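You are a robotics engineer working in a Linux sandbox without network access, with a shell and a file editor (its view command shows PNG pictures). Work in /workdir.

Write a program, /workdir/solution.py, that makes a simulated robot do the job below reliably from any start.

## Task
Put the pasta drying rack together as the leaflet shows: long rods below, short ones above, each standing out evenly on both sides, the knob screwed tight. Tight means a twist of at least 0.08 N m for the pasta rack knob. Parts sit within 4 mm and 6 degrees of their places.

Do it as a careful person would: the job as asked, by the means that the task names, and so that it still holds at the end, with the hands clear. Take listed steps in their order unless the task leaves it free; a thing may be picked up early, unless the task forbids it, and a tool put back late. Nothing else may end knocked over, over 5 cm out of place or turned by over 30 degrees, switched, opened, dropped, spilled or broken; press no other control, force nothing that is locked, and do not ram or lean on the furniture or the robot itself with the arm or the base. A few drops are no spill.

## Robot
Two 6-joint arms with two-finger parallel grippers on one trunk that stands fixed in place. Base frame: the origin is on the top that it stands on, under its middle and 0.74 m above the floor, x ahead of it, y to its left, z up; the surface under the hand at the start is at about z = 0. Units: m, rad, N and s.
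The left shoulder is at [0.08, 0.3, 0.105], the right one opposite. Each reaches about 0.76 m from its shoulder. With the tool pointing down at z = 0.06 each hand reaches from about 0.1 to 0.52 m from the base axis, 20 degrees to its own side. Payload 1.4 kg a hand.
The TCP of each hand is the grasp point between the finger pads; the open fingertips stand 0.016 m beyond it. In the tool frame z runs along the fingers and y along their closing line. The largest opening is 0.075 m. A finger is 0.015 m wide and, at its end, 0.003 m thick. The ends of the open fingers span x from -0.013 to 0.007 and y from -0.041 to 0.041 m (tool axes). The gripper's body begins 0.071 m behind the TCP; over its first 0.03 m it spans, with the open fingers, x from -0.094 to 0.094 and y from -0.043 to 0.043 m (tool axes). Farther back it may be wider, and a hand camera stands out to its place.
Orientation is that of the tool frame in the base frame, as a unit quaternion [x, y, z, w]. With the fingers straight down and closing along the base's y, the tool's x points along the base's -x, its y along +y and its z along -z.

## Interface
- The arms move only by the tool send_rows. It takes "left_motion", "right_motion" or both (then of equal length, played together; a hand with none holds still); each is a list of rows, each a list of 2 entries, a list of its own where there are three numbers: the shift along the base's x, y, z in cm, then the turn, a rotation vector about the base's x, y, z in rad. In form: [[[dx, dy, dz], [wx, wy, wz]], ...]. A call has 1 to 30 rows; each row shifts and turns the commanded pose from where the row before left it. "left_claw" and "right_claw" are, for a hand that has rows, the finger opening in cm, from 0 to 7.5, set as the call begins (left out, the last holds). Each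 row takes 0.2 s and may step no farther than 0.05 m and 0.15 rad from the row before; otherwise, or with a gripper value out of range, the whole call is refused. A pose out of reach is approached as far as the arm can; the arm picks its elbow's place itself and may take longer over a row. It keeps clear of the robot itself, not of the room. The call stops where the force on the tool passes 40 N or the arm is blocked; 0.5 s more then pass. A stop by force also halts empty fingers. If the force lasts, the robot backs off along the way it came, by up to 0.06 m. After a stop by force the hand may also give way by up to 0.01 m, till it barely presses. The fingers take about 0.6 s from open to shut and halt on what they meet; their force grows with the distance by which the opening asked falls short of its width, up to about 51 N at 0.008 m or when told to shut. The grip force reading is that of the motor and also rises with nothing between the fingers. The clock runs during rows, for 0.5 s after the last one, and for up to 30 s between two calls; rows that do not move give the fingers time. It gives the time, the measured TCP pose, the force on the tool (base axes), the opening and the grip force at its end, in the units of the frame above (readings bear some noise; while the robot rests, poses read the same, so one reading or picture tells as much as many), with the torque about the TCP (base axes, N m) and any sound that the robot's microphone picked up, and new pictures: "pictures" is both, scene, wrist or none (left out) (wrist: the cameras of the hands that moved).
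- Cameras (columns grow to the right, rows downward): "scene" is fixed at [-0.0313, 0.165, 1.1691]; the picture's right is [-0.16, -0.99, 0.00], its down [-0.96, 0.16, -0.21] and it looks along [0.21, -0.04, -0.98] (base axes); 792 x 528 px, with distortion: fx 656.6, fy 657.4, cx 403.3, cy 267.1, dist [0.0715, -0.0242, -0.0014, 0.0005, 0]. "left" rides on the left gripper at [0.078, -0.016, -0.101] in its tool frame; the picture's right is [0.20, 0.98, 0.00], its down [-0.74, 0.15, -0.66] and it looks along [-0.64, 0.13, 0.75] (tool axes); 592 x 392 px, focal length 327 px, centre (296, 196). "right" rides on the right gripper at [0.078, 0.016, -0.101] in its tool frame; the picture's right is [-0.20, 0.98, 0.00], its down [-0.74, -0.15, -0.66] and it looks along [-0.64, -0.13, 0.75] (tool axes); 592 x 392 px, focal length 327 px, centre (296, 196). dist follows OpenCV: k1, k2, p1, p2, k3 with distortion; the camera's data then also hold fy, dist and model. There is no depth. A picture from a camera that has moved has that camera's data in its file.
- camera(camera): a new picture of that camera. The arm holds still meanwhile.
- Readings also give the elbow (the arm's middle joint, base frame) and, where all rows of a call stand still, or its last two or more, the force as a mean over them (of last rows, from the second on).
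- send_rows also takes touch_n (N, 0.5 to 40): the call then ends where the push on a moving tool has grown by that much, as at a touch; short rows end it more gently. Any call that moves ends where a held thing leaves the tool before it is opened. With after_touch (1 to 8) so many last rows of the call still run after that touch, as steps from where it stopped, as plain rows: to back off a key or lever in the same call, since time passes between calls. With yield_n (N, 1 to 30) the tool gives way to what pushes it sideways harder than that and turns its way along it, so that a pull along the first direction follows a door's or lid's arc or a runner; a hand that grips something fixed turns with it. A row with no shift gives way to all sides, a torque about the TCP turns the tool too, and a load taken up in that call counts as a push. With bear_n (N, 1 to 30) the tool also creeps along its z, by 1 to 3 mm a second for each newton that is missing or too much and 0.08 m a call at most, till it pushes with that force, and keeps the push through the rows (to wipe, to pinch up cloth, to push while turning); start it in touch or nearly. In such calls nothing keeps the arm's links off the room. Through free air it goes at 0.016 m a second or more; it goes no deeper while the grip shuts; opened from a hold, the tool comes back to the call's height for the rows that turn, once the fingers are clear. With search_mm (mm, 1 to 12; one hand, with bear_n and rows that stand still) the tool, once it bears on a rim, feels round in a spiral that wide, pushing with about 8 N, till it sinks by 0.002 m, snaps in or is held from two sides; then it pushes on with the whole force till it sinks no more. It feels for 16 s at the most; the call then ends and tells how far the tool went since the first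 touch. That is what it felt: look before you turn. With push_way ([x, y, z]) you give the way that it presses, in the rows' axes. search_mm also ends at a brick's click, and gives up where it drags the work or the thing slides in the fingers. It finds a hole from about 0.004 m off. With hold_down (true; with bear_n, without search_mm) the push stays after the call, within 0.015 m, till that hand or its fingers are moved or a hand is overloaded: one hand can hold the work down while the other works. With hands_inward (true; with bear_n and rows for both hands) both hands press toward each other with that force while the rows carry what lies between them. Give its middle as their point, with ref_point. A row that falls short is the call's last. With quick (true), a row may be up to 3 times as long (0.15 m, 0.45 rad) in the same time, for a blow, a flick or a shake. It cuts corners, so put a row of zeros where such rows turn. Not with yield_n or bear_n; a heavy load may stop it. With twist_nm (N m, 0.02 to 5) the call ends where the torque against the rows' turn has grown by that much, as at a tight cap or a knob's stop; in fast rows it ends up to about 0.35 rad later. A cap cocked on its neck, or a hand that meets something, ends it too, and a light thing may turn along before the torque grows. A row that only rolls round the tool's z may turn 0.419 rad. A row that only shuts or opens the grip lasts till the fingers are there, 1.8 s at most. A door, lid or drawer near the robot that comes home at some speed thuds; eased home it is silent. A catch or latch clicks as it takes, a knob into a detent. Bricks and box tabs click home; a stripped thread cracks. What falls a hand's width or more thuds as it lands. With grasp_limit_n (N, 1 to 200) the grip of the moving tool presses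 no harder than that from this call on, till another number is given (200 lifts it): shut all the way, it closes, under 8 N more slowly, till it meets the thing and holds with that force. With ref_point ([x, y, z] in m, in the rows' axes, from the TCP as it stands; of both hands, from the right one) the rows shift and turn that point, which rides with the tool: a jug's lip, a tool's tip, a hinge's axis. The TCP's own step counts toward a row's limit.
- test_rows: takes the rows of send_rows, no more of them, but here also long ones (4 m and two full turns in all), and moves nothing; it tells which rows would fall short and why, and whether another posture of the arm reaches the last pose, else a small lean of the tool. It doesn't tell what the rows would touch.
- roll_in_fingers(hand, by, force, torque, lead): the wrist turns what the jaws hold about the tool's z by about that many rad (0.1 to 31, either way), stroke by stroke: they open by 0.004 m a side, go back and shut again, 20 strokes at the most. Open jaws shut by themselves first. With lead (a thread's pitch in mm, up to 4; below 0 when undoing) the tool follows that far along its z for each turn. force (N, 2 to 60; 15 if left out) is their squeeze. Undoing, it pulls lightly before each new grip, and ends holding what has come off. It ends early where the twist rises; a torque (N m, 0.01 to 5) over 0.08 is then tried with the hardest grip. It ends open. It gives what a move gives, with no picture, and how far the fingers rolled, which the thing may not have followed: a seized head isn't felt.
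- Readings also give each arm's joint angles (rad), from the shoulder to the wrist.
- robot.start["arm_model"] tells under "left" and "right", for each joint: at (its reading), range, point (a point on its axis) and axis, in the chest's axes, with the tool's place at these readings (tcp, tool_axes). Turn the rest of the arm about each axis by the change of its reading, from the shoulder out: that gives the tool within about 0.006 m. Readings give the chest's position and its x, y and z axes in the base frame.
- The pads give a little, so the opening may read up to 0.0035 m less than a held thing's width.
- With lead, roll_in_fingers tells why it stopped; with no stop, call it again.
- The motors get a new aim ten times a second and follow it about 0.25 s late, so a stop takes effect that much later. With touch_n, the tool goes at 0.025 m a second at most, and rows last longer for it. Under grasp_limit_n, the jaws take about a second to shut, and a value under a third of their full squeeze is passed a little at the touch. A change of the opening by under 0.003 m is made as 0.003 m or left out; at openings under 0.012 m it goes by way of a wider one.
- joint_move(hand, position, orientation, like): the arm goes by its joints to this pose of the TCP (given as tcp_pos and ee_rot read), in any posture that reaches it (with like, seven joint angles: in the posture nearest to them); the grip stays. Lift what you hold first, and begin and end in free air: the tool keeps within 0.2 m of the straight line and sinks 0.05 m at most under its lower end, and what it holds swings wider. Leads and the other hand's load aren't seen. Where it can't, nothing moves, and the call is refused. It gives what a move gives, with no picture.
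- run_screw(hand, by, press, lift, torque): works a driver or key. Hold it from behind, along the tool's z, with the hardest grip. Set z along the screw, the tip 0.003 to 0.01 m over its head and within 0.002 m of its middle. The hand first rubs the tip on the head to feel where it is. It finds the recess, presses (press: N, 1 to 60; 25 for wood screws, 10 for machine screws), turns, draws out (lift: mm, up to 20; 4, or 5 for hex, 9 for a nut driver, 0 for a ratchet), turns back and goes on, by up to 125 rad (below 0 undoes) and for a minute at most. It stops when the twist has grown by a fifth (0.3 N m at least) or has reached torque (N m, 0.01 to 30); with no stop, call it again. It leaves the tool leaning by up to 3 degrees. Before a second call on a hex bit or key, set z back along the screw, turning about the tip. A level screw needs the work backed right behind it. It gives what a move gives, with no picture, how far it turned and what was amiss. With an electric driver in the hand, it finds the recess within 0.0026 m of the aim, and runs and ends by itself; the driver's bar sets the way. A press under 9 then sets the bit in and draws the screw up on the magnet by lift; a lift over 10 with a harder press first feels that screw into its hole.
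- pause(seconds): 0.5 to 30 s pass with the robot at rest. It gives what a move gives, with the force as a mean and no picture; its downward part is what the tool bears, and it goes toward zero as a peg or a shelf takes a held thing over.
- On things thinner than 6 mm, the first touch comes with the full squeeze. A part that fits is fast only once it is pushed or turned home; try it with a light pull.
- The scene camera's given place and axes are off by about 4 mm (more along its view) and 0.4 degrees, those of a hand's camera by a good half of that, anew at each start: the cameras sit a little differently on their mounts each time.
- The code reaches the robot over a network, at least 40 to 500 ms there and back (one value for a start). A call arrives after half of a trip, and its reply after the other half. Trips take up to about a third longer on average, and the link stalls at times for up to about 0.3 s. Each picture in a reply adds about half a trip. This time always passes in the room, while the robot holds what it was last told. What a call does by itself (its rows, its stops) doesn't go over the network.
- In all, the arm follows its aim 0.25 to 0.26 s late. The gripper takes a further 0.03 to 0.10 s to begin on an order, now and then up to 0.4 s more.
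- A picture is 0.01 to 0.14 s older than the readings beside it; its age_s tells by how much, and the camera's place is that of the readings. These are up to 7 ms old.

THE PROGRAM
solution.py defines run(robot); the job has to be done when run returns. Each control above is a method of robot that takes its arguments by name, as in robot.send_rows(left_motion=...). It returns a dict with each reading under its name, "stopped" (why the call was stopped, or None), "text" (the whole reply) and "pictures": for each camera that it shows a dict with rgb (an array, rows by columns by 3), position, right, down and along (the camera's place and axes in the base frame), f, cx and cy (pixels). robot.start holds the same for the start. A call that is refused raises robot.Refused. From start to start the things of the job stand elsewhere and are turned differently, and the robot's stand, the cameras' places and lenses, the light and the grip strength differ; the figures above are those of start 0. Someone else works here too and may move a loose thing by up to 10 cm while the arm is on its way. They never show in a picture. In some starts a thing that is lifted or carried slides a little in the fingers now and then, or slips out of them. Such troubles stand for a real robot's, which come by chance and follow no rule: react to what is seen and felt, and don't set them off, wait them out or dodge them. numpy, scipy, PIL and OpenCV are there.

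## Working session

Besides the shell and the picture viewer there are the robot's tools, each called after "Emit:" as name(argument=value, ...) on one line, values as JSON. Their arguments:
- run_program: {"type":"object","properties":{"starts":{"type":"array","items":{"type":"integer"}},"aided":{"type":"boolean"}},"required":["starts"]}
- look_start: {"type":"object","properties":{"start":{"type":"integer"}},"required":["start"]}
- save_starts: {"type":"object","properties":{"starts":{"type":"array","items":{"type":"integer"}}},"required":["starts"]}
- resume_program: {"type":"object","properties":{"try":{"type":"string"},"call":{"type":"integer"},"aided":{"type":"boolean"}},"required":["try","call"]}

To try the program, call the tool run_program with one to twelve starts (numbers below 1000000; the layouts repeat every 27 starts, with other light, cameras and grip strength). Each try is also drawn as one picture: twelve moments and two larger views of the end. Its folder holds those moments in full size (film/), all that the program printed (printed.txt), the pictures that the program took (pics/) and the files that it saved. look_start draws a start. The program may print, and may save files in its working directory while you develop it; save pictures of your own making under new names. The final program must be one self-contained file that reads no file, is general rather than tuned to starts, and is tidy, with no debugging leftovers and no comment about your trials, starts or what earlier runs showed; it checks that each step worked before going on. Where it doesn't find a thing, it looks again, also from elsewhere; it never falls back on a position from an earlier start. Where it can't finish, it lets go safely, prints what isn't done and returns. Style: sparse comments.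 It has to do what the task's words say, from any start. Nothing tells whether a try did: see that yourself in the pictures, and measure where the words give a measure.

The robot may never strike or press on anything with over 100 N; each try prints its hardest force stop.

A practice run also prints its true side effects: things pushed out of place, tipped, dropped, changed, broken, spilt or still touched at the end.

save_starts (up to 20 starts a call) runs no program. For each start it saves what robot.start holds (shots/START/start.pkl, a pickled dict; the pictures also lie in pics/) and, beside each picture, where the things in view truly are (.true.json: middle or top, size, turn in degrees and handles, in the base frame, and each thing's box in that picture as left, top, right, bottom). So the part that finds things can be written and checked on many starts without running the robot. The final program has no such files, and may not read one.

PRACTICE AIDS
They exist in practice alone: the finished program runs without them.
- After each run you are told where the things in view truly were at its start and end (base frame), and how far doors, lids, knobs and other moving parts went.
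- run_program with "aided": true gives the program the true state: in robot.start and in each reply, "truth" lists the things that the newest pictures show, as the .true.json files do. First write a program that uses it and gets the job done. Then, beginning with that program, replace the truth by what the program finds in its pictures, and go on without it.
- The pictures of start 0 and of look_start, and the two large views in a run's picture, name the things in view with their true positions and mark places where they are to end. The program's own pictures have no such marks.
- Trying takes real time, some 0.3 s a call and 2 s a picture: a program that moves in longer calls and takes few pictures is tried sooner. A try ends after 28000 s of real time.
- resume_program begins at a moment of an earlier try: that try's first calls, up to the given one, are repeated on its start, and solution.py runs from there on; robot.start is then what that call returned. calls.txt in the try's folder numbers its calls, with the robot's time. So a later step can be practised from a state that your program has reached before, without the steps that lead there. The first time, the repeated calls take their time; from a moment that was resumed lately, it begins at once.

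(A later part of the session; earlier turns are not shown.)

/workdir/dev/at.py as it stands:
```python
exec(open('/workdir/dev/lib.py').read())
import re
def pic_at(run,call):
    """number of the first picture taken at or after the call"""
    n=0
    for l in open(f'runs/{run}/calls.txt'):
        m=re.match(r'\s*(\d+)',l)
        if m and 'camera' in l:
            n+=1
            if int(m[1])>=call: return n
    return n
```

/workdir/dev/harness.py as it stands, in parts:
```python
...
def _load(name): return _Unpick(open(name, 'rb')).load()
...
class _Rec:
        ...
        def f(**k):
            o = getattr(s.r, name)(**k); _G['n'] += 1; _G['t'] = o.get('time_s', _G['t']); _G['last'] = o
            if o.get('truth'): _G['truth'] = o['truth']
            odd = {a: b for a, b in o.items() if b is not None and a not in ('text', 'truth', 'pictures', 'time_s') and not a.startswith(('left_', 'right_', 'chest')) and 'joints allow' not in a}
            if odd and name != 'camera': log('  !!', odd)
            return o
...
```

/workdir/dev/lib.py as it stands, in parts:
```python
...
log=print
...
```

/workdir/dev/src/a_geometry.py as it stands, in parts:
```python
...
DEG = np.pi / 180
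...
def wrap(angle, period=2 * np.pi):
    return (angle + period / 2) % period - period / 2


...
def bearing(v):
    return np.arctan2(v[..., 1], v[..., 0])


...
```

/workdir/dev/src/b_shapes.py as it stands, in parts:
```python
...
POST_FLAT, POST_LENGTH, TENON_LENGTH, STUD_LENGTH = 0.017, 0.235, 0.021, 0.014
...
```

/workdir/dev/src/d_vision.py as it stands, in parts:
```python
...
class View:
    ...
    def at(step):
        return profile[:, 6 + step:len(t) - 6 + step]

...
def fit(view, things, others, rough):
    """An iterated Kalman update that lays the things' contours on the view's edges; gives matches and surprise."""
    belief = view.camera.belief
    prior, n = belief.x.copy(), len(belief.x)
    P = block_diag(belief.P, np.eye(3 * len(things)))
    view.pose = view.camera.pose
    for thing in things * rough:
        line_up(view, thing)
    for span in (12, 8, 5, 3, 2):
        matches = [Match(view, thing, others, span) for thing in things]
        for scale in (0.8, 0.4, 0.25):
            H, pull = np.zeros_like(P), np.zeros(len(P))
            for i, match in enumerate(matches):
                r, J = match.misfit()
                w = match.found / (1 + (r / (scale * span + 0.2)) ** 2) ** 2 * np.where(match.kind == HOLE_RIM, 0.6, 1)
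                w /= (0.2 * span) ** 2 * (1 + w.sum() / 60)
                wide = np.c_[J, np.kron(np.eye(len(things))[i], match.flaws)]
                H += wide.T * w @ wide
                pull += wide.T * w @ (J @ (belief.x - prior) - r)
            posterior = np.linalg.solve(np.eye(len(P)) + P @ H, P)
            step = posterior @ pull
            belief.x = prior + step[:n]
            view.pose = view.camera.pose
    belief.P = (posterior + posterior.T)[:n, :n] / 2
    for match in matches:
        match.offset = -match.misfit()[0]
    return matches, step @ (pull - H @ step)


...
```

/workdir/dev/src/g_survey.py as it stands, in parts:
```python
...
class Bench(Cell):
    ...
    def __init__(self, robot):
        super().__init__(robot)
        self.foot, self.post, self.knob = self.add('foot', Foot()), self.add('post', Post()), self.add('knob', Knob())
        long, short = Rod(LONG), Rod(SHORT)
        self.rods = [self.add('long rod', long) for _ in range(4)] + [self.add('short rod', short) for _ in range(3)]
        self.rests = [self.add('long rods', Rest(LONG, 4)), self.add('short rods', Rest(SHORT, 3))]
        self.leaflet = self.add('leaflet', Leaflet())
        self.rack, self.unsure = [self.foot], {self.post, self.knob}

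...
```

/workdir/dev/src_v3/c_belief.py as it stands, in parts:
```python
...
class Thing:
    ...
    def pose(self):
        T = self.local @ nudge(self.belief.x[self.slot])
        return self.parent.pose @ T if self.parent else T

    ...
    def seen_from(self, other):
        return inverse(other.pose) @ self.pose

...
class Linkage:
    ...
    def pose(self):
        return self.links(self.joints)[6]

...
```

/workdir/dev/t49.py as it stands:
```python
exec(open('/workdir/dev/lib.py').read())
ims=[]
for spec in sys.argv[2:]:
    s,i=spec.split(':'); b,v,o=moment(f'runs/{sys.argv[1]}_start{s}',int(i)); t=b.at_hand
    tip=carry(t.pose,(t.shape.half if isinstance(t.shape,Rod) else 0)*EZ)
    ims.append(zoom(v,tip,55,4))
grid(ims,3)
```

```bash
cd /workdir && awk -F'[][ ]' '$2>=462 && $2<=585' runs/030_start41/log.txt | grep -v "fit [0-9]*\.[2-9]" | cut -c1-150 | sed 's/long rod/L/g; s/short rod/S/g; s/surprise/s/' | sed -n 1,75p
```

```text
[466 1315s]    fit 164.1 left s 0 knob n73 0.82/0.00 d0.7
[466 1315s] lift done [ -1.3   0.1  18.1   0.9 134.7  -0.4] w 28.9
[466 1315s] present knob
[468 1322s]    fit 165.1 left s 5 knob n68 0.81/0.00 d0.3 | post n30 0.89/0.00 d1.1 | S n52 1.00/1.00 d0.9
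[468 1322s] glance done True progress [-23.2   2.8] doubt [1.37 0.23 0.3 ]
[470 1328s]    fit 166.1 right s 16 knob n14 1.00/0.00 d0.2 | foot n65 1.00/0.00 d0.5 | post n136 0.91/0.00 d0.5 | L n39 0.97/0.00 d0.5 
[470 1328s] glance done True progress [-23.6   2.4] doubt [0.34 0.21 0.17]
[471 1332s] settle done progress [-8.5  1.5] doubt [0.56 0.55 0.39]
[473 1339s]    fit 167.1 right s 15 knob n35 0.94/0.00 d0.7 | post n33 0.92/0.00 d1.8 | S n51 1.00/1.00 d0.8 | S n67 0.99/0.96 
[473 1339s] glance done True progress [-8.9  1.7] doubt [0.35 0.42 0.16]
[473 1339s] settle done progress [-8.9  1.7] doubt [0.35 0.42 0.16]
[474 1339s]    fit 168.1 right s 4 knob n38 0.97/0.00 d0.1 | post n33 0.96/0.00 d0.1 | S n51 1.00/1.00 d0.1 | S n67 0.99/0.96 d
[474 1339s] glance done True progress [-8.9  1.8] doubt [0.33 0.41 0.13]
[475 1339s]    fit 169.1 left s 13 knob n68 0.76/0.00 d0.6 | post n40 0.94/0.00 d1.3 | S n59 0.93/1.00 d1.0
[475 1339s] glance done True progress [-8.5  1.2] doubt [0.24 0.1  0.13]
[481 1356s] settle done progress [-3.6  0.5] doubt [0.43 0.53 0.37]
[491 1403s] present knob
[493 1405s]    fit 170.1 left s 7 knob n68 0.85/0.00 d0.2 | post n31 0.93/0.00 d0.4 | S n53 0.94/1.00 d0.1
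[493 1405s] glance done True progress [-24.8   1.4] doubt [0.94 0.17 0.22]
[495 1410s]    fit 171.1 right s 15 knob n32 0.69/0.00 d0.8 | post n75 0.96/0.00 d1.3 | L n38 0.97/0.94 d1.0 | L n22 0.95/0.00 d0
[495 1410s] glance done True progress [-25.3   1.4] doubt [0.28 0.2  0.15]
[496 1414s] settle done progress [-7.7  0.4] doubt [0.47 0.49 0.38]
[499 1424s]    fit 172.1 right s 19 knob n27 0.93/0.00 d0.8 | foot n14 0.64/0.00 d1.6 | post n119 0.91/0.00 d1.6 | L n56 1.00/1.00 d1.5 
[499 1424s] glance done True progress [-8.1  0.7] doubt [0.42 0.28 0.15]
[499 1424s] settle done progress [-8.1  0.7] doubt [0.42 0.28 0.15]
[500 1424s]    fit 173.1 right s 8 knob n26 0.96/0.00 d0.1 | foot n14 0.71/0.00 d0.1 | post n118 0.95/0.00 d0.0 | L n56 1.00/1.00 d0.0 |
[500 1424s] glance done True progress [-8.1  0.7] doubt [0.41 0.25 0.13]
[501 1424s]    fit 174.1 left s 10 knob n68 0.81/0.00 d0.2 | post n41 0.94/0.00 d1.2 | S n59 0.98/1.00 d0.8
[501 1424s] glance done True progress [-8.2  1. ] doubt [0.32 0.09 0.12]
[504 1435s] settle done progress [-4.1  0.4] doubt [0.43 0.45 0.34]
[514 1483s] present knob
[516 1485s]    fit 175.1 left s 4 knob n69 0.94/0.00 d0.5 | post n31 0.89/0.00 d0.3 | S n52 0.96/0.93 d0.2
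[516 1485s] glance done True progress [-23.2   0.6] doubt [0.95 0.16 0.19]
[518 1492s]    fit 176.1 right s 10 knob n31 0.58/0.00 d2.0 | foot n20 0.90/0.00 d0.2 | post n151 0.95/0.00 d0.2 | L n44 1.00/0.00 d0.3 
[518 1492s] glance done True progress [-23.8   1.8] doubt [2.56 1.23 0.18]
[519 1497s] settle done progress [-7.2  0.6] doubt [2.59 1.33 0.41]
[522 1507s]    fit 177.1 right s 11 knob n25 1.00/0.00 d2.1 | post n78 0.96/0.00 d1.2 | L n10 0.71/0.58 d0.9 | L n41 0.90/0.78 d0
[522 1507s] glance done True progress [-7.   2.4] doubt [0.35 0.47 0.15]
[523 1510s] settle done progress [-6.6  0.4] doubt [0.45 0.51 0.35]
[524 1510s]    fit 178.1 right s 7 knob n26 1.00/0.00 d0.3 | post n78 0.95/0.00 d0.3 | L n10 0.71/0.58 d0.3 | L n41 0.88/0.83 d0.
[524 1510s] glance done True progress [-6.5  0.4] doubt [0.31 0.48 0.14]
[525 1510s]    fit 179.1 left s 16 knob n68 0.68/0.00 d0.7 | post n42 0.97/0.00 d0.5 | L n13 0.93/1.00 d0.6 | S n17 0.82/0.84 d0
[525 1510s] glance done True progress [-5.5  3.5] doubt [1.9  0.31 0.31]
[531 1527s] settle done progress [-3.6  0.8] doubt [1.93 0.57 0.45]
[541 1575s] SETBACK the knob does not go in @ run/attempt/attempt/fit_knob/start_knob/enter 
[541 1575s] recover 
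[543 1576s]    fit 180.1 left s 9 knob n77 0.62/0.00 d3.3
[543 1576s] lay_down left [374.  324.6   0.    0.    0.  -74.3]
[545 1583s]    fit 181.1 left s 3 knob n75 0.23/0.00 d0.5
[546 1587s] release left
[550 1595s]    fit 182.1 right s 3 foot n111 0.94/0.00 d0.1 | post n126 0.97/0.00 d0.2
[552 1601s]    fit 183.1 right s 2 foot n107 0.98/0.00 d0.9 | post n152 1.00/0.00 d0.8
[552 1601s] study knob
[554 1607s]    fit 184.1 left s 1 knob n53 0.92/0.00 d1.5
[554 1607s]    fit 184.10 left s 1 knob n53 0.43/0.00 d4.6
[554 1607s]    fit 184.11 left s 7 knob n59 0.39/0.00 d20.4
[554 1607s]    fit 184.12 left s 5 knob n53 0.45/0.00 d3.6
[554 1607s]    fit 184.13 left s 7 knob n59 0.41/0.00 d22.1
[554 1607s]    fit 184.14 left s 10 knob n53 0.62/0.00 d4.8
[554 1607s]    fit 184.15 left s 11 knob n52 0.67/0.00 d4.6
[554 1607s]    fit 184.16 left s 5 knob n52 0.67/0.00 d4.9
[554 1607s]    fit 184.17 left s 2 knob n52 0.75/0.00 d3.9
[554 1607s]    fit 184.18 left s 2 knob n52 0.75/0.00 d3.9
[554 1607s]    fit 184.19 left s 8 knob n51 0.65/0.00 d7.0
[556 1616s]    fit 185.1 left s 2 knob n62 0.92/0.00 d2.1
[556 1616s]    fit 185.10 left s 12 knob n67 0.78/0.00 d5.8
[556 1616s]    fit 185.11 left s 7 knob n65 0.46/0.00 d4.3
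[556 1616s]    fit 185.12 left s 4 knob n64 0.50/0.00 d7.3
[556 1616s]    fit 185.13 left s 4 knob n64 0.47/0.00 d6.7
[556 1616s]    fit 185.14 left s 1 knob n64 0.48/0.00 d5.9
[556 1616s]    fit 185.15 left s 2 knob n65 0.49/0.00 d6.2
[556 1616s]    fit 185.16 left s 2 knob n64 0.48/0.00 d6.7
[556 1616s]    fit 185.17 left s 9 knob n62 0.44/0.00 d3.8
[556 1616s]    fit 185.18 left s 1 knob n67 0.52/0.00 d5.3
[556 1616s]    fit 185.19 left s 6 knob n63 0.51/0.00 d4.8
```

```bash
cd /workdir && awk -F'[][ ]' '$2>=557' runs/030_start41/log.txt | grep -v "   fit" | cut -c1-150 | sed -n 1,32p; cat dev/sb.sh; for d in runs/029_* runs/030_*; do echo -n "$d $(grep -c 'present knob' $d/log.txt) $(grep -c 'present post' $d/log.txt) "; awk '/present knob/{f=1} f&&/leave/{print; exit}' $d/log.txt | cut -c1-60; echo; done | grep .; python dev/t49.py 030 41:166 41:168 41:171 41:173 41:176 41:178
```

```text
[566 1657s] lift done [ -1.2  -0.4  17.8   2.1 132.1   0.3] w 28.9
[566 1657s] present knob
[568 1664s] glance done True progress [-23.4   2.5] doubt [1.44 0.21 0.24]
[570 1670s] glance done True progress [-24.    3.7] doubt [0.31 0.22 0.16]
[571 1674s] settle done progress [-7.2  1. ] doubt [0.48 0.52 0.37]
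[574 1683s] glance done True progress [-7.6  0.8] doubt [0.42 0.29 0.15]
[574 1683s] settle done progress [-7.6  0.8] doubt [0.42 0.29 0.15]
[575 1683s] glance done True progress [-7.6  0.8] doubt [0.41 0.26 0.13]
[576 1683s] glance done True progress [-7.3  1.1] doubt [0.33 0.1  0.12]
[582 1700s] settle done progress [-4.1  0.9] doubt [0.47 0.52 0.36]
[584 1704s] glance done True progress [6.5 0.2] doubt [0.96 0.57 0.2 ]
[586 1713s] leave progress [8.6 3. ] doubt [1.   0.84 0.51]
[586 1713s] release left
[588 1717s] measure knob
[592 1732s] measure done [  0.1  -0.  240.9   0.2  -0.5  -0.4] foot [284.2 170.6  -0.    0.    0.1 137.6]
[592 1732s] park right
[593 1740s] park right
[719 2086s] release left
[721 2092s] CHECKPOINT fit_knob
[721 2092s] measure long rod
[725 2102s] measure done [ 1.9  0.  54.3 36.5 85.8 37.7] foot [288.  168.   -0.   -0.    0.1 112.1]
[725 2102s] CHECKPOINT fit_rod0b
[725 2102s] measure long rod
[729 2117s] measure done [  1.1   0.9  81.4 -68.6 -96.4 117.2] foot [287.4 168.1  -0.   -0.    0.1 112.3]
[729 2117s] CHECKPOINT fit_rod1b
[729 2117s] measure long rod
[735 2137s] measure done [  0.4  -2.  108.4  84.8  35.2 -34.9] foot [287.4 168.1  -0.   -0.    0.1 112.3]
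[742 2157s] push_rod left -2.0
[744 2159s] glance done False progress [-0.6  0.8] doubt [0.59 0.37 0.93]
[746 2162s] glance done False progress [-2.1  1.2] doubt [0.63 0.37 0.93]
[746 2162s] leave progress [-2.1  1.2] doubt [0.63 0.37 0.93]
[746 2162s] release left
#!/bin/bash
for d in runs/$1_*; do echo "${d#runs/$1_start}: $(grep -h "SETBACK" $d/log.txt | grep -v "off its place" | sed 's/SETBACK the //; s/ @ attempt\// @/; s/stopped: stopped in row [0-9]* ([a-z]* hand)//; s/; the commanded pose is now the measured one//; s/ [0-9]*s\]/]/; s/\/drive\/send//' | cut -c1-130 | tr '\n' ' ')"; done
runs/029_start10 1 1 [516 1450s] leave progress [8.3 2.7] doubt [0.81 1.02 0.58]
runs/029_start11 1 1 [419 1126s] leave progress [8.7 1.6] doubt [0.75 1.05 0.58]
runs/029_start13 1 1 [384 965s] leave progress [8.5 1.2] doubt [1.18 0.82 0.59]
runs/029_start15 1 1 [396 1072s] leave progress [8.5 2.4] doubt [1.17 1.19 1.11]
runs/029_start16 1 1 [463 1209s] leave progress [7.9 2.2] doubt [0.79 0.99 0.56]
runs/029_start17 1 1 [427 1115s] leave progress [7.4 2.1] doubt [1.08 0.76 0.49]
runs/029_start18 1 1 [450 1284s] leave progress [7.6 1.5] doubt [0.94 0.98 0.62]
runs/029_start19 1 1 [401 1156s] leave progress [9.3 2.1] doubt [1.07 0.89 0.64]
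runs/029_start4 1 1 [432 1171s] leave progress [8.1 1.8] doubt [0.87 1.   0.66]
runs/029_start5 1 1 [508 1473s] leave progress [7.8 0.8] doubt [0.78 1.02 0.6 ]
runs/029_start6 0 1 
runs/029_start9 1 1 [461 1210s] leave progress [8.1 3.7] doubt [0.76 1.03 0.66]
runs/030_start28 1 1 [667 1913s] leave progress [7.8 2. ] doubt [0.85 1.01 0.47]
runs/030_start29 1 1 [499 1427s] leave progress [8.5 1.4] doubt [0.73 1.08 0.55]
runs/030_start30 0 1 
runs/030_start35 1 1 [540 1419s] leave progress [8.6 0.6] doubt [1.12 0.83 0.61]
runs/030_start39 1 1 [502 1340s] leave progress [8.6 2.4] doubt [1.08 0.82 0.61]
runs/030_start41 4 1 [586 1713s] leave progress [8.6 3. ] doubt [1.   0.84 0.51]
runs/030_start47 1 2 [531 1412s] leave progress [8.  0.9] doubt [0.82 1.04 0.57]
runs/030_start48 1 1 [566 1673s] leave progress [8.2 1.2] doubt [0.9  0.98 0.59]
runs/030_start49 1 1 [537 1436s] leave progress [7.9 1.5] doubt [0.83 1.05 0.58]
runs/030_start50 1 1 [554 1547s] leave progress [7.8 1.7] doubt [0.57 1.12 0.57]
runs/030_start51 1 1 [452 1338s] leave progress [8.5 1.7] doubt [0.78 1.04 0.45]
runs/030_start52 1 1 [433 1178s] leave progress [8.4 0.7] doubt [0.6  1.12 0.59]
```

View /workdir/dev/v.png

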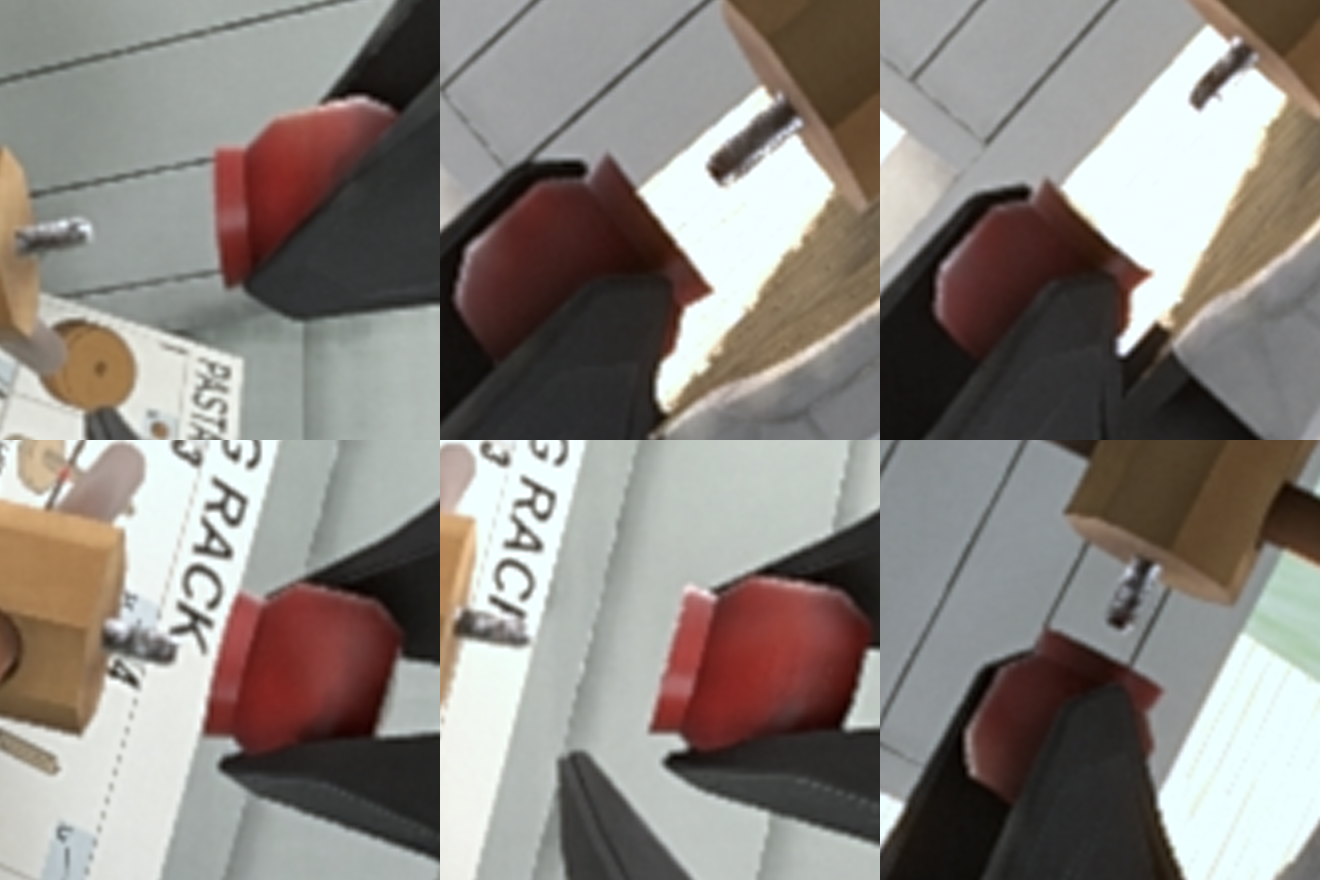

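```bash
cd /workdir && cat > dev/t53.py <<'E'
exec(open('/workdir/dev/at.py').read())
for d in sorted(sum((glob.glob(f'runs/{r}_*') for r in sys.argv[1:]),[])):
    L=open(d+'/log.txt').read().split('\n')
    a=[int(l.split()[0][1:]) for l in L if 'measure knob' in l]; e=[int(l.split()[0][1:]) for l in L if 'CHECKPOINT fit_knob' in l]
    if not e: continue
    R=[]
    for i in range(pic_at(d[5:],a[-1])+4,pic_at(d[5:],e[0])):
        o=_load(f'{d}/dbg/{i:03d}.pkl')[2]; b=_load(f'{d}/dbg/{i+1:03d}.pkl')[0]
        T={x['name'].split()[-1]:x for x in o.get('truth') or []}; g=lambda n:T[n]['yaw'] if n in T else np.nan
        R.append((g('post'),g('knob'),bearing(b.foot.pose[:3,0])/DEG,(b.knob.seen_from(b.post)[2,3]-POST_LENGTH)*1e3))
    R=np.array(R); D=wrap(np.diff(R[:,:3],axis=0),360); f=lambda v:' '.join(f'{x:.0f}' for x in v)
    print(d[5:],len(R),'rel total',np.nansum(D[:,0]-D[:,1]),'max free',abs(D[:-3,2]).max().round(1),'| rack seen',f(-D[-4:,2]),'| rel',f((D[:,0]-D[:,1])[-4:]),'| h',np.round(R[[0,len(R)//2,-1],3],1))
E
python dev/t53.py 029 030
```

```text
029_start10 21 rel total 2038.0 max free 1.4 | rack seen 1 1 0 49 | rel 109 104 103 57 | h [ 5.8  2.9 -0.1]
029_start11 25 rel total 2057.0 max free 0.5 | rack seen -0 0 0 87 | rel 90 89 83 0 | h [ 5.9  2.6 -0.6]
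029_start13 22 rel total 2035.0 max free 0.5 | rack seen -0 -0 3 -40 | rel 105 103 59 -1 | h [ 5.4  2.5 -0.1]
029_start15 24 rel total 2040.0 max free 0.8 | rack seen -0 0 0 28 | rel 90 90 90 60 | h [ 5.6  2.6 -0.5]
029_start16 22 rel total 2028.0 max free 1.4 | rack seen -0 -0 12 -78 | rel 107 94 87 1 | h [5.8 2.8 0. ]
029_start17 22 rel total 2045.0 max free 1.1 | rack seen -0 0 0 -70 | rel 105 102 85 1 | h [ 5.8  2.4 -0. ]
029_start18 21 rel total 2036.0 max free 1.1 | rack seen 1 0 -0 18 | rel 104 104 104 85 | h [5.9 3.  0.4]Traceback (most recent call last):
  File "/workdir/dev/t53.py", line 12, in <module>
    print(d[5:],len(R),'rel total',np.nansum(D[:,0]-D[:,1]),'max free',abs(D[:-3,2]).max().round(1),'| rack seen',f(-D[-4:,2]),'| rel',f((D[:,0]-D[:,1])[-4:]),'| h',np.round(R[[0,len(R)//2,-1],3],1))
                                                                       ~~~~~~~~~~~~~~~~~^^
    return umr_maximum(a, axis, None, out, keepdims, initial, where)
ValueError: zero-size array to reduction operation maximum which has no identity
```

```bash
cd /workdir && sed -i "s/a=\[int(l.split()\[0\]\[1:\]) for l in L if 'measure knob' in l\]/a=[int(l.split()[0][1:]) for l in L if 'measure knob' in l][:1]/" dev/t53.py; python dev/t53.py 030
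```

```text
030_start28 25 rel total 2050.0 max free 0.5 | rack seen 0 0 8 87 | rel 89 90 80 0 | h [ 5.9  3.1 -0.1]
030_start29 24 rel total 2050.0 max free 0.5 | rack seen -0 0 -0 29 | rel 92 88 92 59 | h [5.7 2.8 0.1]
030_start35 21 rel total 2034.0 max free 0.5 | rack seen 0 -0 0 62 | rel 108 104 104 43 | h [ 5.8  2.9 -0.2]
030_start39 24 rel total 2044.0 max free 0.2 | rack seen 0 -0 0 26 | rel 88 91 91 63 | h [5.9 3.1 0.3]
030_start41 24 rel total 2044.0 max free 0.4 | rack seen -0 0 0 25 | rel 90 90 90 64 | h [5.9 3.2 0.1]
030_start47 21 rel total 2036.0 max free 0.8 | rack seen 0 0 0 48 | rel 98 104 103 54 | h [5.7 3.1 0.1]
030_start48 21 rel total 2046.0 max free 0.6 | rack seen -0 1 -0 37 | rel 104 107 95 65 | h [5.9 3.  0. ]
030_start49 21 rel total 2037.0 max free 0.6 | rack seen -0 0 -0 36 | rel 97 103 104 68 | h [6.1 3.3 0.2]
030_start50 29 rel total 2061.0 max free 0.5 | rack seen 0 -0 7 74 | rel 76 66 77 0 | h [ 5.8  2.9 -0. ]
030_start51 24 rel total 2043.0 max free 0.5 | rack seen -0 -0 0 24 | rel 90 90 90 64 | h [5.9 3.  0.1]
030_start52 25 rel total 2053.0 max free 0.9 | rack seen -0 0 -0 88 | rel 90 90 89 1 | h [ 5.8  2.9 -0. ]
```

```bash
cd /workdir && awk -F'[][ ]' '$2>=446 && $2<=464' runs/030_start28/log.txt | cut -c1-130 | sed 's/long rod/L/g; s/short rod/S/g; s/surprise/s/' | grep -v "fit [0-9]*\.[4-9]"; cat dev/t39.py
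```

```text
[449 1236s]    fit 156.1 right s 0 S n25 0.84/0.40 d0.9
[449 1236s]    fit 156.2 right s 0 S n25 0.84/0.40 d0.9
[449 1236s]    fit 156.3 right s 1 S n37 0.41/0.64 d2.9
[451 1243s]    fit 157.1 left s 5 S n127 0.87/0.41 d1.7
[451 1243s]    fit 157.2 left s 6 S n127 0.89/0.63 d2.0
[451 1243s]    fit 157.3 left s 1 S n128 0.91/0.93 d1.6
[451 1243s] lift done [ -2.7  -0.3 -97.8   0.   75.8   0.3] w 10.9
[451 1243s] present S
[451 1243s] park left
[455 1259s]    fit 158.1 right s 9 S n32 0.19/0.53 d1.5 | foot n56 1.00/0.00 d2.1 | L n16 1.00/1.00 d1.5 | l
[455 1259s]    fit 158.2 right s 10 S n30 0.17/0.53 d3.2 | foot n56 1.00/0.00 d2.1 | L n16 1.00/1.00 d1.5 | 
[455 1259s]    fit 158.3 right s 27 S n59 0.39/0.38 d19.0 | foot n56 1.00/0.00 d2.2 | L n6 0.43/0.00 d1.7 | 
[455 1259s] glance done False progress [-24.4   1.2] doubt [7.36 2.37 1.35]
[457 1264s]    fit 159.1 left s 11 S n53 0.02/0.04 d1.1 | post n110 0.95/0.67 d0.9 | L n17 1.00/1.00 d0.8 | 
[457 1264s]    fit 159.2 left s 11 S n53 0.02/0.04 d1.1 | post n110 0.95/0.71 d0.9 | L n17 1.00/1.00 d0.8 | 
[457 1264s]    fit 159.3 left s 15 S n54 0.06/0.35 d7.8 | post n110 0.95/0.62 d0.9 | L n16 0.94/0.77 d0.9 | 
[457 1264s] glance done False progress [-24.7   1.1] doubt [7.37 2.4  1.31]
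[459 1271s]    fit 160.1 left s 31 S n87 0.30/0.76 d7.6 | foot n44 1.00/0.00 d1.7 | post n121 0.98/0.67 d1.6 | long
[459 1271s]    fit 160.2 left s 28 S n88 0.33/0.96 d1.1 | foot n38 1.00/0.00 d1.8 | post n119 0.99/0.67 d1.7 | long
[459 1271s]    fit 160.3 left s 29 S n91 0.21/0.36 d10.7 | foot n45 1.00/0.00 d1.7 | post n118 0.99/0.67 d1.7 | lon
[459 1271s] glance done False progress [-24.4   0.6] doubt [7.37 2.4  1.3 ]
[461 1279s]    fit 161.1 left s 25 S n87 0.05/0.28 d2.3 | post n135 0.98/0.78 d1.4 | L n16 1.00/0.83 d1.2 | 
[461 1279s]    fit 161.2 left s 27 S n88 0.03/0.24 d2.6 | post n135 0.96/0.78 d1.4 | L n16 1.00/0.83 d1.2 | 
[461 1279s]    fit 161.3 left s 29 S n39 0.15/0.00 d23.0 | post n135 0.96/0.67 d1.5 | L n16 1.00/0.83 d1.3 |
[461 1279s] glance done False progress [-24.5   0.4] doubt [7.37 2.4  1.3 ]
[461 1279s] SETBACK the S cannot be seen at its place @ attempt/attempt/fit_rod/thread_rod/present 
[461 1279s] recover 
[463 1283s]    fit 162.1 right s 21 S n61 0.31/0.36 d19.8
[463 1283s]    fit 162.2 right s 1 S n27 0.26/0.63 d6.6
[463 1283s]    fit 162.3 right s 1 S n29 0.14/0.00 d3.9
[463 1283s] lay_down right [ 424.1 -391.     6.    -6.1   89.9    6.1]
[464 1286s]   !! {'stopped': 'stopped in row 8 (right hand): the held thing left the tool; the commanded pose is now the measured 
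[464 1286s] SETBACK the right arm stopped: stopped in row 8 (right hand): the held thing left the tool; the commanded pose is now 
[464 1286s] recover 
exec(open('/workdir/dev/lib.py').read())
ims=[]
for a in sys.argv[2:]:
    r,i=a.split(':'); b,v,o=moment(f'runs/{sys.argv[1]}_start{r}',int(i)); b.post.shape=Post()
    held=[x.held for x in b.arms if x.held]; P={t:t.pose for t in held+b.rack}
    t0=time.time(); seen=b.track(v,*held,*b.rack)
    print(a,round(time.time()-t0,1),[(t.name,round(m.share(),2),round(m.ends(),2),round(gap(P[t],t.pose)[0]*1e3,1)) for t,m in seen.items()])
    ims.append(overlay(v,list(seen.values()),1))
grid(ims,2)
```

```bash
cd /workdir && python dev/t39.py 030 28:156 28:157 28:158 28:159 28:160 28:161 | cut -c1-150; cat dev/src/d*.py
```

```text
28:156 0.9 [('short rod', np.float64(0.84), np.float64(0.4), np.float64(0.9)), ('foot', np.float64(0.91), np.float64(0.91), np.float64(0.2)), ('post',
28:157 0.2 [('short rod', np.float64(0.91), np.float64(0.93), np.float64(2.8))]
28:158 0.9 [('foot', np.float64(1.0), np.float64(1.0), np.float64(0.4)), ('long rod', np.float64(1.0), np.float64(1.0), np.float64(0.2)), ('long rod',
28:159 1.2 [('post', np.float64(0.89), np.float64(0.89), np.float64(0.2)), ('long rod', np.float64(1.0), np.float64(1.0), np.float64(0.5)), ('long rod
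28:160 1.6 [('foot', np.float64(1.0), np.float64(1.0), np.float64(0.2)), ('post', np.float64(0.92), np.float64(0.92), np.float64(0.2)), ('long rod', n
28:161 1.7 [('post', np.float64(0.93), np.float64(0.93), np.float64(0.1)), ('long rod', np.float64(1.0), np.float64(0.83), np.float64(0.1)), ('long ro
# ---------------------------------------------------------------- vision

def likeness(rgb, colour):
    r, g, b = np.moveaxis(np.log(rgb + 6), -1, 0)
    if colour == 'wood':
        return ramp(r - b, 0.25, 0.45) * ramp(g - b - 0.8 * (r - g), -0.03, 0.1) * ramp(r - g, 0.02, 0.12)
    if colour == 'rod':
        return ramp(r - g, 0.1, 0.22) * ramp(g - b - 1.1 * (r - g), 0.06, -0.04) * ramp(r - g, 0.9, 0.7)
    if colour == 'red':
        return ramp(r - g - 0.7 * (g - b), 0.35, 0.55)
    if colour == 'warm':
        return ramp(r - b, 0, 0.18) * ramp(r - g, 0, 0.07) * ramp(r, 3.4, 3.9)
    return ramp(g, 4.0, 4.6) * ramp(b - r, 0.22, 0.1)


def sample(image, uv, how=cv2.INTER_LINEAR):
    flat = uv.reshape(-1, 2).astype(np.float32)
    grid = np.pad(flat, ((0, -len(flat) % 1024 + 1024), (0, 0))).reshape(-1, 1024, 2)
    values = cv2.remap(image, grid, None, how)
    return values.reshape(-1, *image.shape[2:])[:len(flat)].reshape(*uv.shape[:-1], *image.shape[2:])


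def camera_pose(picture):
    axes = np.array([picture['right'], picture['down'], picture['along']]).T
    return frame(Rotation.from_matrix(axes).as_matrix(), picture['position'])


def pixels(camera, points, f, centre):
    ahead = carry(inverse(camera), points)
    return ahead[..., :2] / np.maximum(ahead[..., 2:], 1e-3) * f + centre, ahead[..., 2]


def paint(image, outlines, values=itertools.repeat(0)):
    for uv, value in zip(outlines, values):
        cv2.fillConvexPoly(image, cv2.convexHull(uv.clip(-9000, 9000).round().astype(np.int32)), float(value))
    return image


def shrink(image, width):
    return cv2.erode(image, np.ones((width, width), np.uint8), borderValue=0)


class View:
    """A picture, white-balanced, and for each pixel how far it sees before the robot is in the way."""

    FAR = 9

    def __init__(self, picture, camera, arms):
        self.camera, self.f = camera, float(picture['f'])
        self.centre = np.array([picture['cx'], picture['cy']]) - 0.5
        self.pose = camera.pose
        rgb = np.asarray(picture['rgb'], np.float32)
        self.size, valid = rgb.shape[:2], np.ones(rgb.shape[:2], np.float32)
        if picture.get('dist') is not None:
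            lens = np.array([[self.f, 0, self.centre[0]], [0, self.f, self.centre[1]], [0, 0, 1]])
            given = lens + np.diag([0, picture.get('fy', self.f) - self.f, 0])
            rgb, valid = (cv2.undistort(a, given, np.array(picture['dist'], float), None, lens) for a in (rgb, valid))
        sight = np.float32(self.FAR * (valid > 0.99))
        balls = np.vstack([MAST] + [arm.balls()[WRIST_END if arm is camera.parent else FINGER_END:] for arm in arms])
        for uv, depth, radius in sorted(zip(*self.project(balls[:, :3]), balls[:, 3]), key=lambda disc: -disc[1]):
            if depth > 0.03 and abs(uv).max() < 2000:
                cv2.circle(sight, tuple(int(c) for c in uv), int(self.f * radius / depth), depth, -1)
        if camera.parent:
            cast = np.median(rgb[self.hand(camera.parent, 0) < self.FAR] + 3, 0)
        else:
            uv = self.project(np.mgrid[0.05:0.6:0.02, -0.5:0.5:0.02, 0:1].reshape(3, -1).T)[0]
            cast = np.median(sample(rgb, uv)[sample(sight, uv) > 0.9 * self.FAR], 0) / [0.78, 1, 1.17]
        self.rgb = (rgb * np.clip(cast[1] / cast, 0.7, 1.4)).astype(np.float32)
        r, g, b = cv2.split(cv2.GaussianBlur(self.rgb, (0, 0), 1.5) + 10)
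        dark = (b < 1.15 * r) & (g < (min(1.7 * cast[1] + 25, 120) if camera.parent else 120))
        for arm in arms:
            hand = np.where(dark, self.hand(arm, 0.003 if arm is camera.parent else 0.007), self.hand(arm, 0))
            sight = np.where(r < 1.2 * b, np.minimum(sight, hand), sight)
        self.sight = shrink(sight, 7)
        self.free = np.float32(self.sight == self.FAR)
        self.likeness, self.maps, self.open = {}, {}, self.free

    def project(self, points):
        return pixels(self.pose, points, self.f, self.centre)

    def shows(self, points, things):
        """Whether the points are in the picture, with neither the robot nor the things before them."""
        uv, depth = self.project(points)
        shown = (depth > 0.03) & (sample(self.sight, uv, cv2.INTER_NEAREST) > depth)
        for thing in things:
            back = inverse(thing.pose)
            for drum in thing.shape.drums:
                shown &= ~hits_drum(carry(back, self.pose[:3, 3]), carry(back, points), drum, 1.5 * MM)
        return shown

    def hand(self, arm, margin):
        """The depth of the hand for each pixel. A finger that turns its pad to the camera lies behind what it holds."""
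        halo, T = margin * np.vstack([np.eye(3), -np.eye(3)]), arm.pose
        aside, pieces = (inverse(T) @ self.pose)[1, 3], []
        for side, solid in itertools.zip_longest((1, -1), gripper_solids(arm.opening)):
            uv, depth = self.project(carry(T, np.vstack(solid[:, None] + halo)))
            if depth.min() > 0.01:
                pieces.append((uv, self.project(T[:3, 3])[1] + 0.025 if side and side * aside < arm.opening / 2 else depth.min()))
        pieces.sort(key=lambda piece: -piece[1])
        return paint(np.full(self.size, self.FAR, np.float32), [uv for uv, _ in pieces], [depth for _, depth in pieces])

    def blank(self, things):
        """Leaves the things' pixels out of the colour maps."""
        solids = [self.project(carry(thing.pose, solid)) for thing in things for solid in thing.shape.solids]
        rest = paint(np.ones(self.size, np.float32), [uv for uv, depth in solids if depth.min() > 0.01])
        self.maps, self.open = {}, self.free * shrink(rest, 5)

    def map(self, colour):
        """For each pixel, how like the colour it is and whether it counts."""
        if colour not in self.likeness:
            self.likeness[colour] = cv2.GaussianBlur(likeness(cv2.GaussianBlur(self.rgb, (0, 0), 0.8), colour), (0, 0), 0.8)
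        if colour not in self.maps:
            self.maps[colour] = np.dstack([self.likeness[colour] * self.open, self.open]).astype(np.float32)
        return self.maps[colour]


def rate(views, shape, poses):
    """How well the shape's colour shows at each of the poses (about 0 to 1)."""
    points = carry(poses, shape.probes[:, :3])
    total = 0
    for view in views:
        uv, depth = view.project(points)
        total = total + sample(view.map(shape.colour), uv) * ((depth > 0.03) * view.f / 500 / (abs(depth) + 0.2))[..., None]
    return (total[..., 0] + 0.003) / (total[..., 1] + 0.01) @ shape.probes[:, 3]


def contour(view, thing, others):
    """Visible points on the thing's edges: place in its own frame, pixel, outward direction and kind."""
    T = thing.pose
    M = inverse(view.pose) @ T
    eye = inverse(M)[:3, 3]
    curves, outlines = [(*edge, -1) for edge in thing.shape.marks(eye)], []
    body = thing.shape.solids[0]
    facing = spin(swing(EZ, unit(unit(body[[body[:, 2].argmin(), body[:, 2].argmax()]] - eye).sum(0)) + 1e-6))

    def flatten(points):
        rays = (points - eye) @ facing
        return (1000 * rays[:, :2] / np.maximum(rays[:, 2:], 1e-3)).astype(np.float32)

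    for i, solid in enumerate(thing.shape.solids):
        corners = solid[cv2.convexHull(flatten(solid), returnPoints=False)[:, 0]]
        curves.append((*loop(corners, OUTLINE), i))
        outlines.append(flatten(corners))
    rows = []
    for a, b, kind, solid in curves:
        length = np.r_[0, np.cumsum(norm(b - a, axis=1))]
        n = int(np.clip(length[-1] * view.f / norm((a + b).mean(0) / 2 - eye) / (4, 3, 9)[kind], 6, 160))
        at = np.interp((np.arange(n) + 0.5) / n * length[-1], length, np.arange(len(length)))
        k = at.astype(int)
        places = a[k] + (b - a)[k] * (at - k)[:, None]
        N = np.cross(places - eye, (b - a)[k])
        if kind != CREASE:
            N *= np.sign(np.sum(N * (places - a.mean(0)), 1))[:, None] * (1 if kind == OUTLINE else -1)
        rows.append(np.c_[places, unit((N @ M[:3, :3].T)[:, :2]), np.full(n, kind), np.full(n, solid)])
    rows = np.vstack(rows)
    world = carry(T, rows[:, :3])
    shown = view.shows(world, [other for other in others if other is not thing])
    for i, outline in enumerate(outlines):
        foreign = np.flatnonzero(shown & (rows[:, 5] == OUTLINE) & (rows[:, 6] != i))
        shown[foreign] = [cv2.pointPolygonTest(outline, p.tolist(), True) < -3 for p in flatten(rows[foreign, :3])]
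    return rows[shown, :3], view.project(world[shown])[0], rows[shown, 3:5], rows[shown, 5].astype(int)


def find_edges(view, colour, points, normal, kind, reach):
    """The best edge across each contour point: its distance in pixels and whether there is one."""
    uv, depth = view.project(points)
    t = np.arange(-reach - 3.5, reach + 3.6, 0.5)
    across = uv[:, None] + normal[:, None] * t[:, None]
    tangent = normal[:, None, ::-1] * [1, -1] * np.where(kind == CREASE, 2.0, 0.6)[:, None, None]
    profile = sum(sample(view.rgb, across + tangent * s) for s in (-2, -1, 0, 1, 2)) / 5

    def at(step):
        return profile[:, 6 + step:len(t) - 6 + step]

    inside, outside = at(-5), at(5)
    change = (at(1) + at(2) - at(-1) - at(-2)) / 2
    strength = norm(change, axis=2)
    own, beyond = (np.maximum(likeness(c, colour), 0.4 * likeness(c, 'warm')) for c in (inside, outside))
    darker = ramp(outside[..., 0] / (inside[..., 0] + 1), 0.9, 0.7) * (change[..., 0] < 0)
    merit = own * np.choose(kind[:, None], [1 - 0.75 * beyond, darker, beyond * (abs(t[6:-6]) < 2.6)])
    merit *= np.sqrt(strength) * np.exp(-0.7 * (t[6:-6] / reach) ** 2)
    merit *= sample(view.sight, across[:, 6:-6], cv2.INTER_NEAREST) > depth[:, None]
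    left, middle, right = strength[:, :-2], strength[:, 1:-1], strength[:, 2:]
    merit = merit[:, 1:-1] * (middle >= left) * (middle > right) * (middle > np.where(kind == CREASE, 5, 7)[:, None])
    best = np.arange(len(uv)), merit.argmax(1)
    fine = 0.25 * (left[best] - right[best]) / np.minimum(left[best] - 2 * middle[best] + right[best], -1e-6)
    return t[7:-7][best[1]] + np.clip(fine, -0.3, 0.3), merit[best] > 0.3


class Match:
    """The edges that a view shows near a thing's contour."""

    def __init__(self, view, thing, others, reach):
        self.view, self.thing = view, thing
        self.points, uv, self.normal, self.kind = contour(view, thing, others)
        world = carry(thing.pose, self.points)
        self.offset, self.found = find_edges(view, thing.shape.colour, world, self.normal, self.kind, reach)
        self.found &= (self.kind != CREASE) | (reach <= 3)
        self.edge = uv + self.normal * self.offset[:, None]
        # Outlines and holes may look a little too wide, and the whole thing a little too large.
        spokes = uv - uv.sum(0) / max(len(uv), 1)
        larger = np.sum(spokes * self.normal, 1) / norm(spokes, axis=1).max(initial=1)
        size = np.hypot(0.3, 0.2 * MM * view.f / norm(world - view.pose[:3, 3], axis=1))
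        self.slack = 0.7 + 1.5 * size
        self.flaws = np.c_[self.kind == OUTLINE, self.kind == HOLE_RIM, larger] * size[:, None]

    def misfit(self):
        """Pixels from each edge to the contour, and their slopes over the belief."""
        world = carry(self.thing.pose, self.points)
        uv, depth = self.view.project(world)
        slope = np.c_[self.normal * self.view.f, -np.sum(self.normal * (uv - self.view.centre), 1)] / depth[:, None]
        slope = slope @ self.view.pose[:3, :3].T
        J = np.c_[slope, np.cross(world, slope)] @ (self.thing.jacobian() - self.view.camera.jacobian())
        return np.sum(self.normal * (uv - self.edge), 1), J

    def share(self, *kinds):
        """The share of the contour that lies on edges."""
        chosen = np.isin(self.kind, kinds or (OUTLINE, HOLE_RIM))
        return np.sum(chosen & self.found & (abs(self.offset) < self.slack)) / max(chosen.sum(), 14)

    def ends(self):
        """The same for what tells the place along the thing's axis."""
        if not isinstance(self.thing.shape, Rod):
            return self.share()
        inside = self.thing.shape.half - abs(self.points[:, 2])
        weights = (inside < 0.015) + 2 * (inside < 0.003)
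        return np.sum(weights * self.found * (abs(self.offset) < self.slack)) / max(weights.sum(), 12)


def polish(views, shape, T, doubt, rounds=5, count=300):
    """A random search for the nudge of T, within the doubt, that rates best; gives it and its score."""
    dice = np.random.default_rng(0)
    mean, scatter, stiffness = np.zeros(6), doubt * 1.5, np.linalg.pinv(doubt)
    for _ in range(rounds):
        steps = np.vstack([mean, dice.multivariate_normal(mean, scatter, count, check_valid='ignore')])
        scores = rate(views, shape, T @ nudge(steps))
        best = np.argsort(0.004 * np.sum(steps @ stiffness * steps, 1) - scores)[:count // 15]
        mean, scatter = steps[best[0]], np.cov(steps[best].T) + 0.03 * scatter
    return mean, scores[best[0]]


def line_up(view, thing):
    """Moves the belief's mean so that the thing roughly covers its colour in the view."""
    belief, T = thing.belief, thing.pose
    J = np.linalg.solve(twists(T), thing.jacobian() - view.camera.jacobian())
    doubt = J @ belief.P @ J.T
    if np.sqrt(np.trace(doubt[:3, :3]) + 0.01 * np.trace(doubt[3:5, 3:5])) > 0.015 * gap(T, view.pose)[0]:
        step = polish([view], thing.shape, T, doubt)[0]
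        belief.x += belief.P @ J.T @ np.linalg.solve(doubt + spread(0.3, 0.1), step)
        view.pose = view.camera.pose


def fit(view, things, others, rough):
    """An iterated Kalman update that lays the things' contours on the view's edges; gives matches and surprise."""
    belief = view.camera.belief
    prior, n = belief.x.copy(), len(belief.x)
    P = block_diag(belief.P, np.eye(3 * len(things)))
    view.pose = view.camera.pose
    for thing in things * rough:
        line_up(view, thing)
    for span in (12, 8, 5, 3, 2):
        matches = [Match(view, thing, others, span) for thing in things]
        for scale in (0.8, 0.4, 0.25):
            H, pull = np.zeros_like(P), np.zeros(len(P))
            for i, match in enumerate(matches):
                r, J = match.misfit()
                w = match.found / (1 + (r / (scale * span + 0.2)) ** 2) ** 2 * np.where(match.kind == HOLE_RIM, 0.6, 1)
                w /= (0.2 * span) ** 2 * (1 + w.sum() / 60)
                wide = np.c_[J, np.kron(np.eye(len(things))[i], match.flaws)]
                H += wide.T * w @ wide
                pull += wide.T * w @ (J @ (belief.x - prior) - r)
            posterior = np.linalg.solve(np.eye(len(P)) + P @ H, P)
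            step = posterior @ pull
            belief.x = prior + step[:n]
            view.pose = view.camera.pose
    belief.P = (posterior + posterior.T)[:n, :n] / 2
    for match in matches:
        match.offset = -match.misfit()[0]
    return matches, step @ (pull - H @ step)


def scan_axis(view, rod, others):
    """How far a rod has to slide along its axis to match the stripe that it makes in the view."""
    step, reach = 0.0005, 180
    n = round(rod.shape.half / step)
    axis = carry(rod.pose, on_axis(*np.arange(-n - reach, n + reach + 1) * step))
    lines = axis + unit(np.cross(axis - view.pose[:3, 3], rod.pose[:3, 2])) * np.array([-8.5, -3, 0, 3, 8.5])[:, None, None] * MM
    shown = view.shows(lines, [other for other in others if other is not rod]).all(0)
    tone = np.log(cv2.blur(sample(view.rgb, view.project(lines)[0]), (5, 1)) + 12) @ (np.eye(3) - 0.2)
    core = tone[1:4].mean(0)
    own = ramp(core[:, 0] - core[:, 1], 0.05, 0.15)
    stripe = own * ramp(np.minimum(norm(tone[0] - tone[1], axis=1), norm(tone[4] - tone[3], axis=1)), 0.03, 0.12)
    cut = ramp(norm(np.roll(core, 5, 0) - np.roll(core, -5, 0), axis=1), 0.05, 0.3) * np.roll(shown, 5) * np.roll(shown, -5)
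    total = np.cumsum((stripe - 0.4) * shown - cut) * step / 0.008
    first = np.arange(8, 2 * reach - 7)
    last = first + 2 * n
    scores = total[last - 5] - total[first + 5] + cut[first] * own[first + 5] + cut[last] * own[last - 5]
    return (first[np.argmax(scores - 0.5 * abs(first / reach - 1))] - reach) * step


def scan_table(views, shape, places):
    """The best-rated pose of a shape that rests at one of the places, and its score. A rod may lie on something."""
    propped = isinstance(shape, Rod)
    resting = slide(Z, 0.008 * propped) @ shape.restings[0]
    centre = carry(resting, shape.probes[shape.probes[:, 3] > 0, :3]).mean(0)
    seen = sum(sample(view.map(shape.colour), view.project(places + centre)[0]) for view in views)
    places = places[seen[:, 0] > 0.3 * seen[:, 1] + 0.05]
    if not len(places):
        return None, 0
    places = np.random.default_rng(0).permutation(places)[:900]
    scores = np.array([rate(views, shape, shift(places) @ turn(Z, yaw) @ resting) for yaw in shape.yaws])
    found = []
    for j in np.argsort(-scores.max(0))[:4]:
        T = shift(places[j]) @ turn(Z, shape.yaws[scores[:, j].argmax()]) @ resting
        doubt = level_doubt(T, shape, [9, 9, 10 * propped], 3 * np.array([propped, propped, len(shape.yaws) > 1]))
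        step, score = polish(views, shape, T, doubt, 5 + 5 * propped)
        found.append((T @ nudge(step), score))
    return max(found, key=lambda find: find[1])
```

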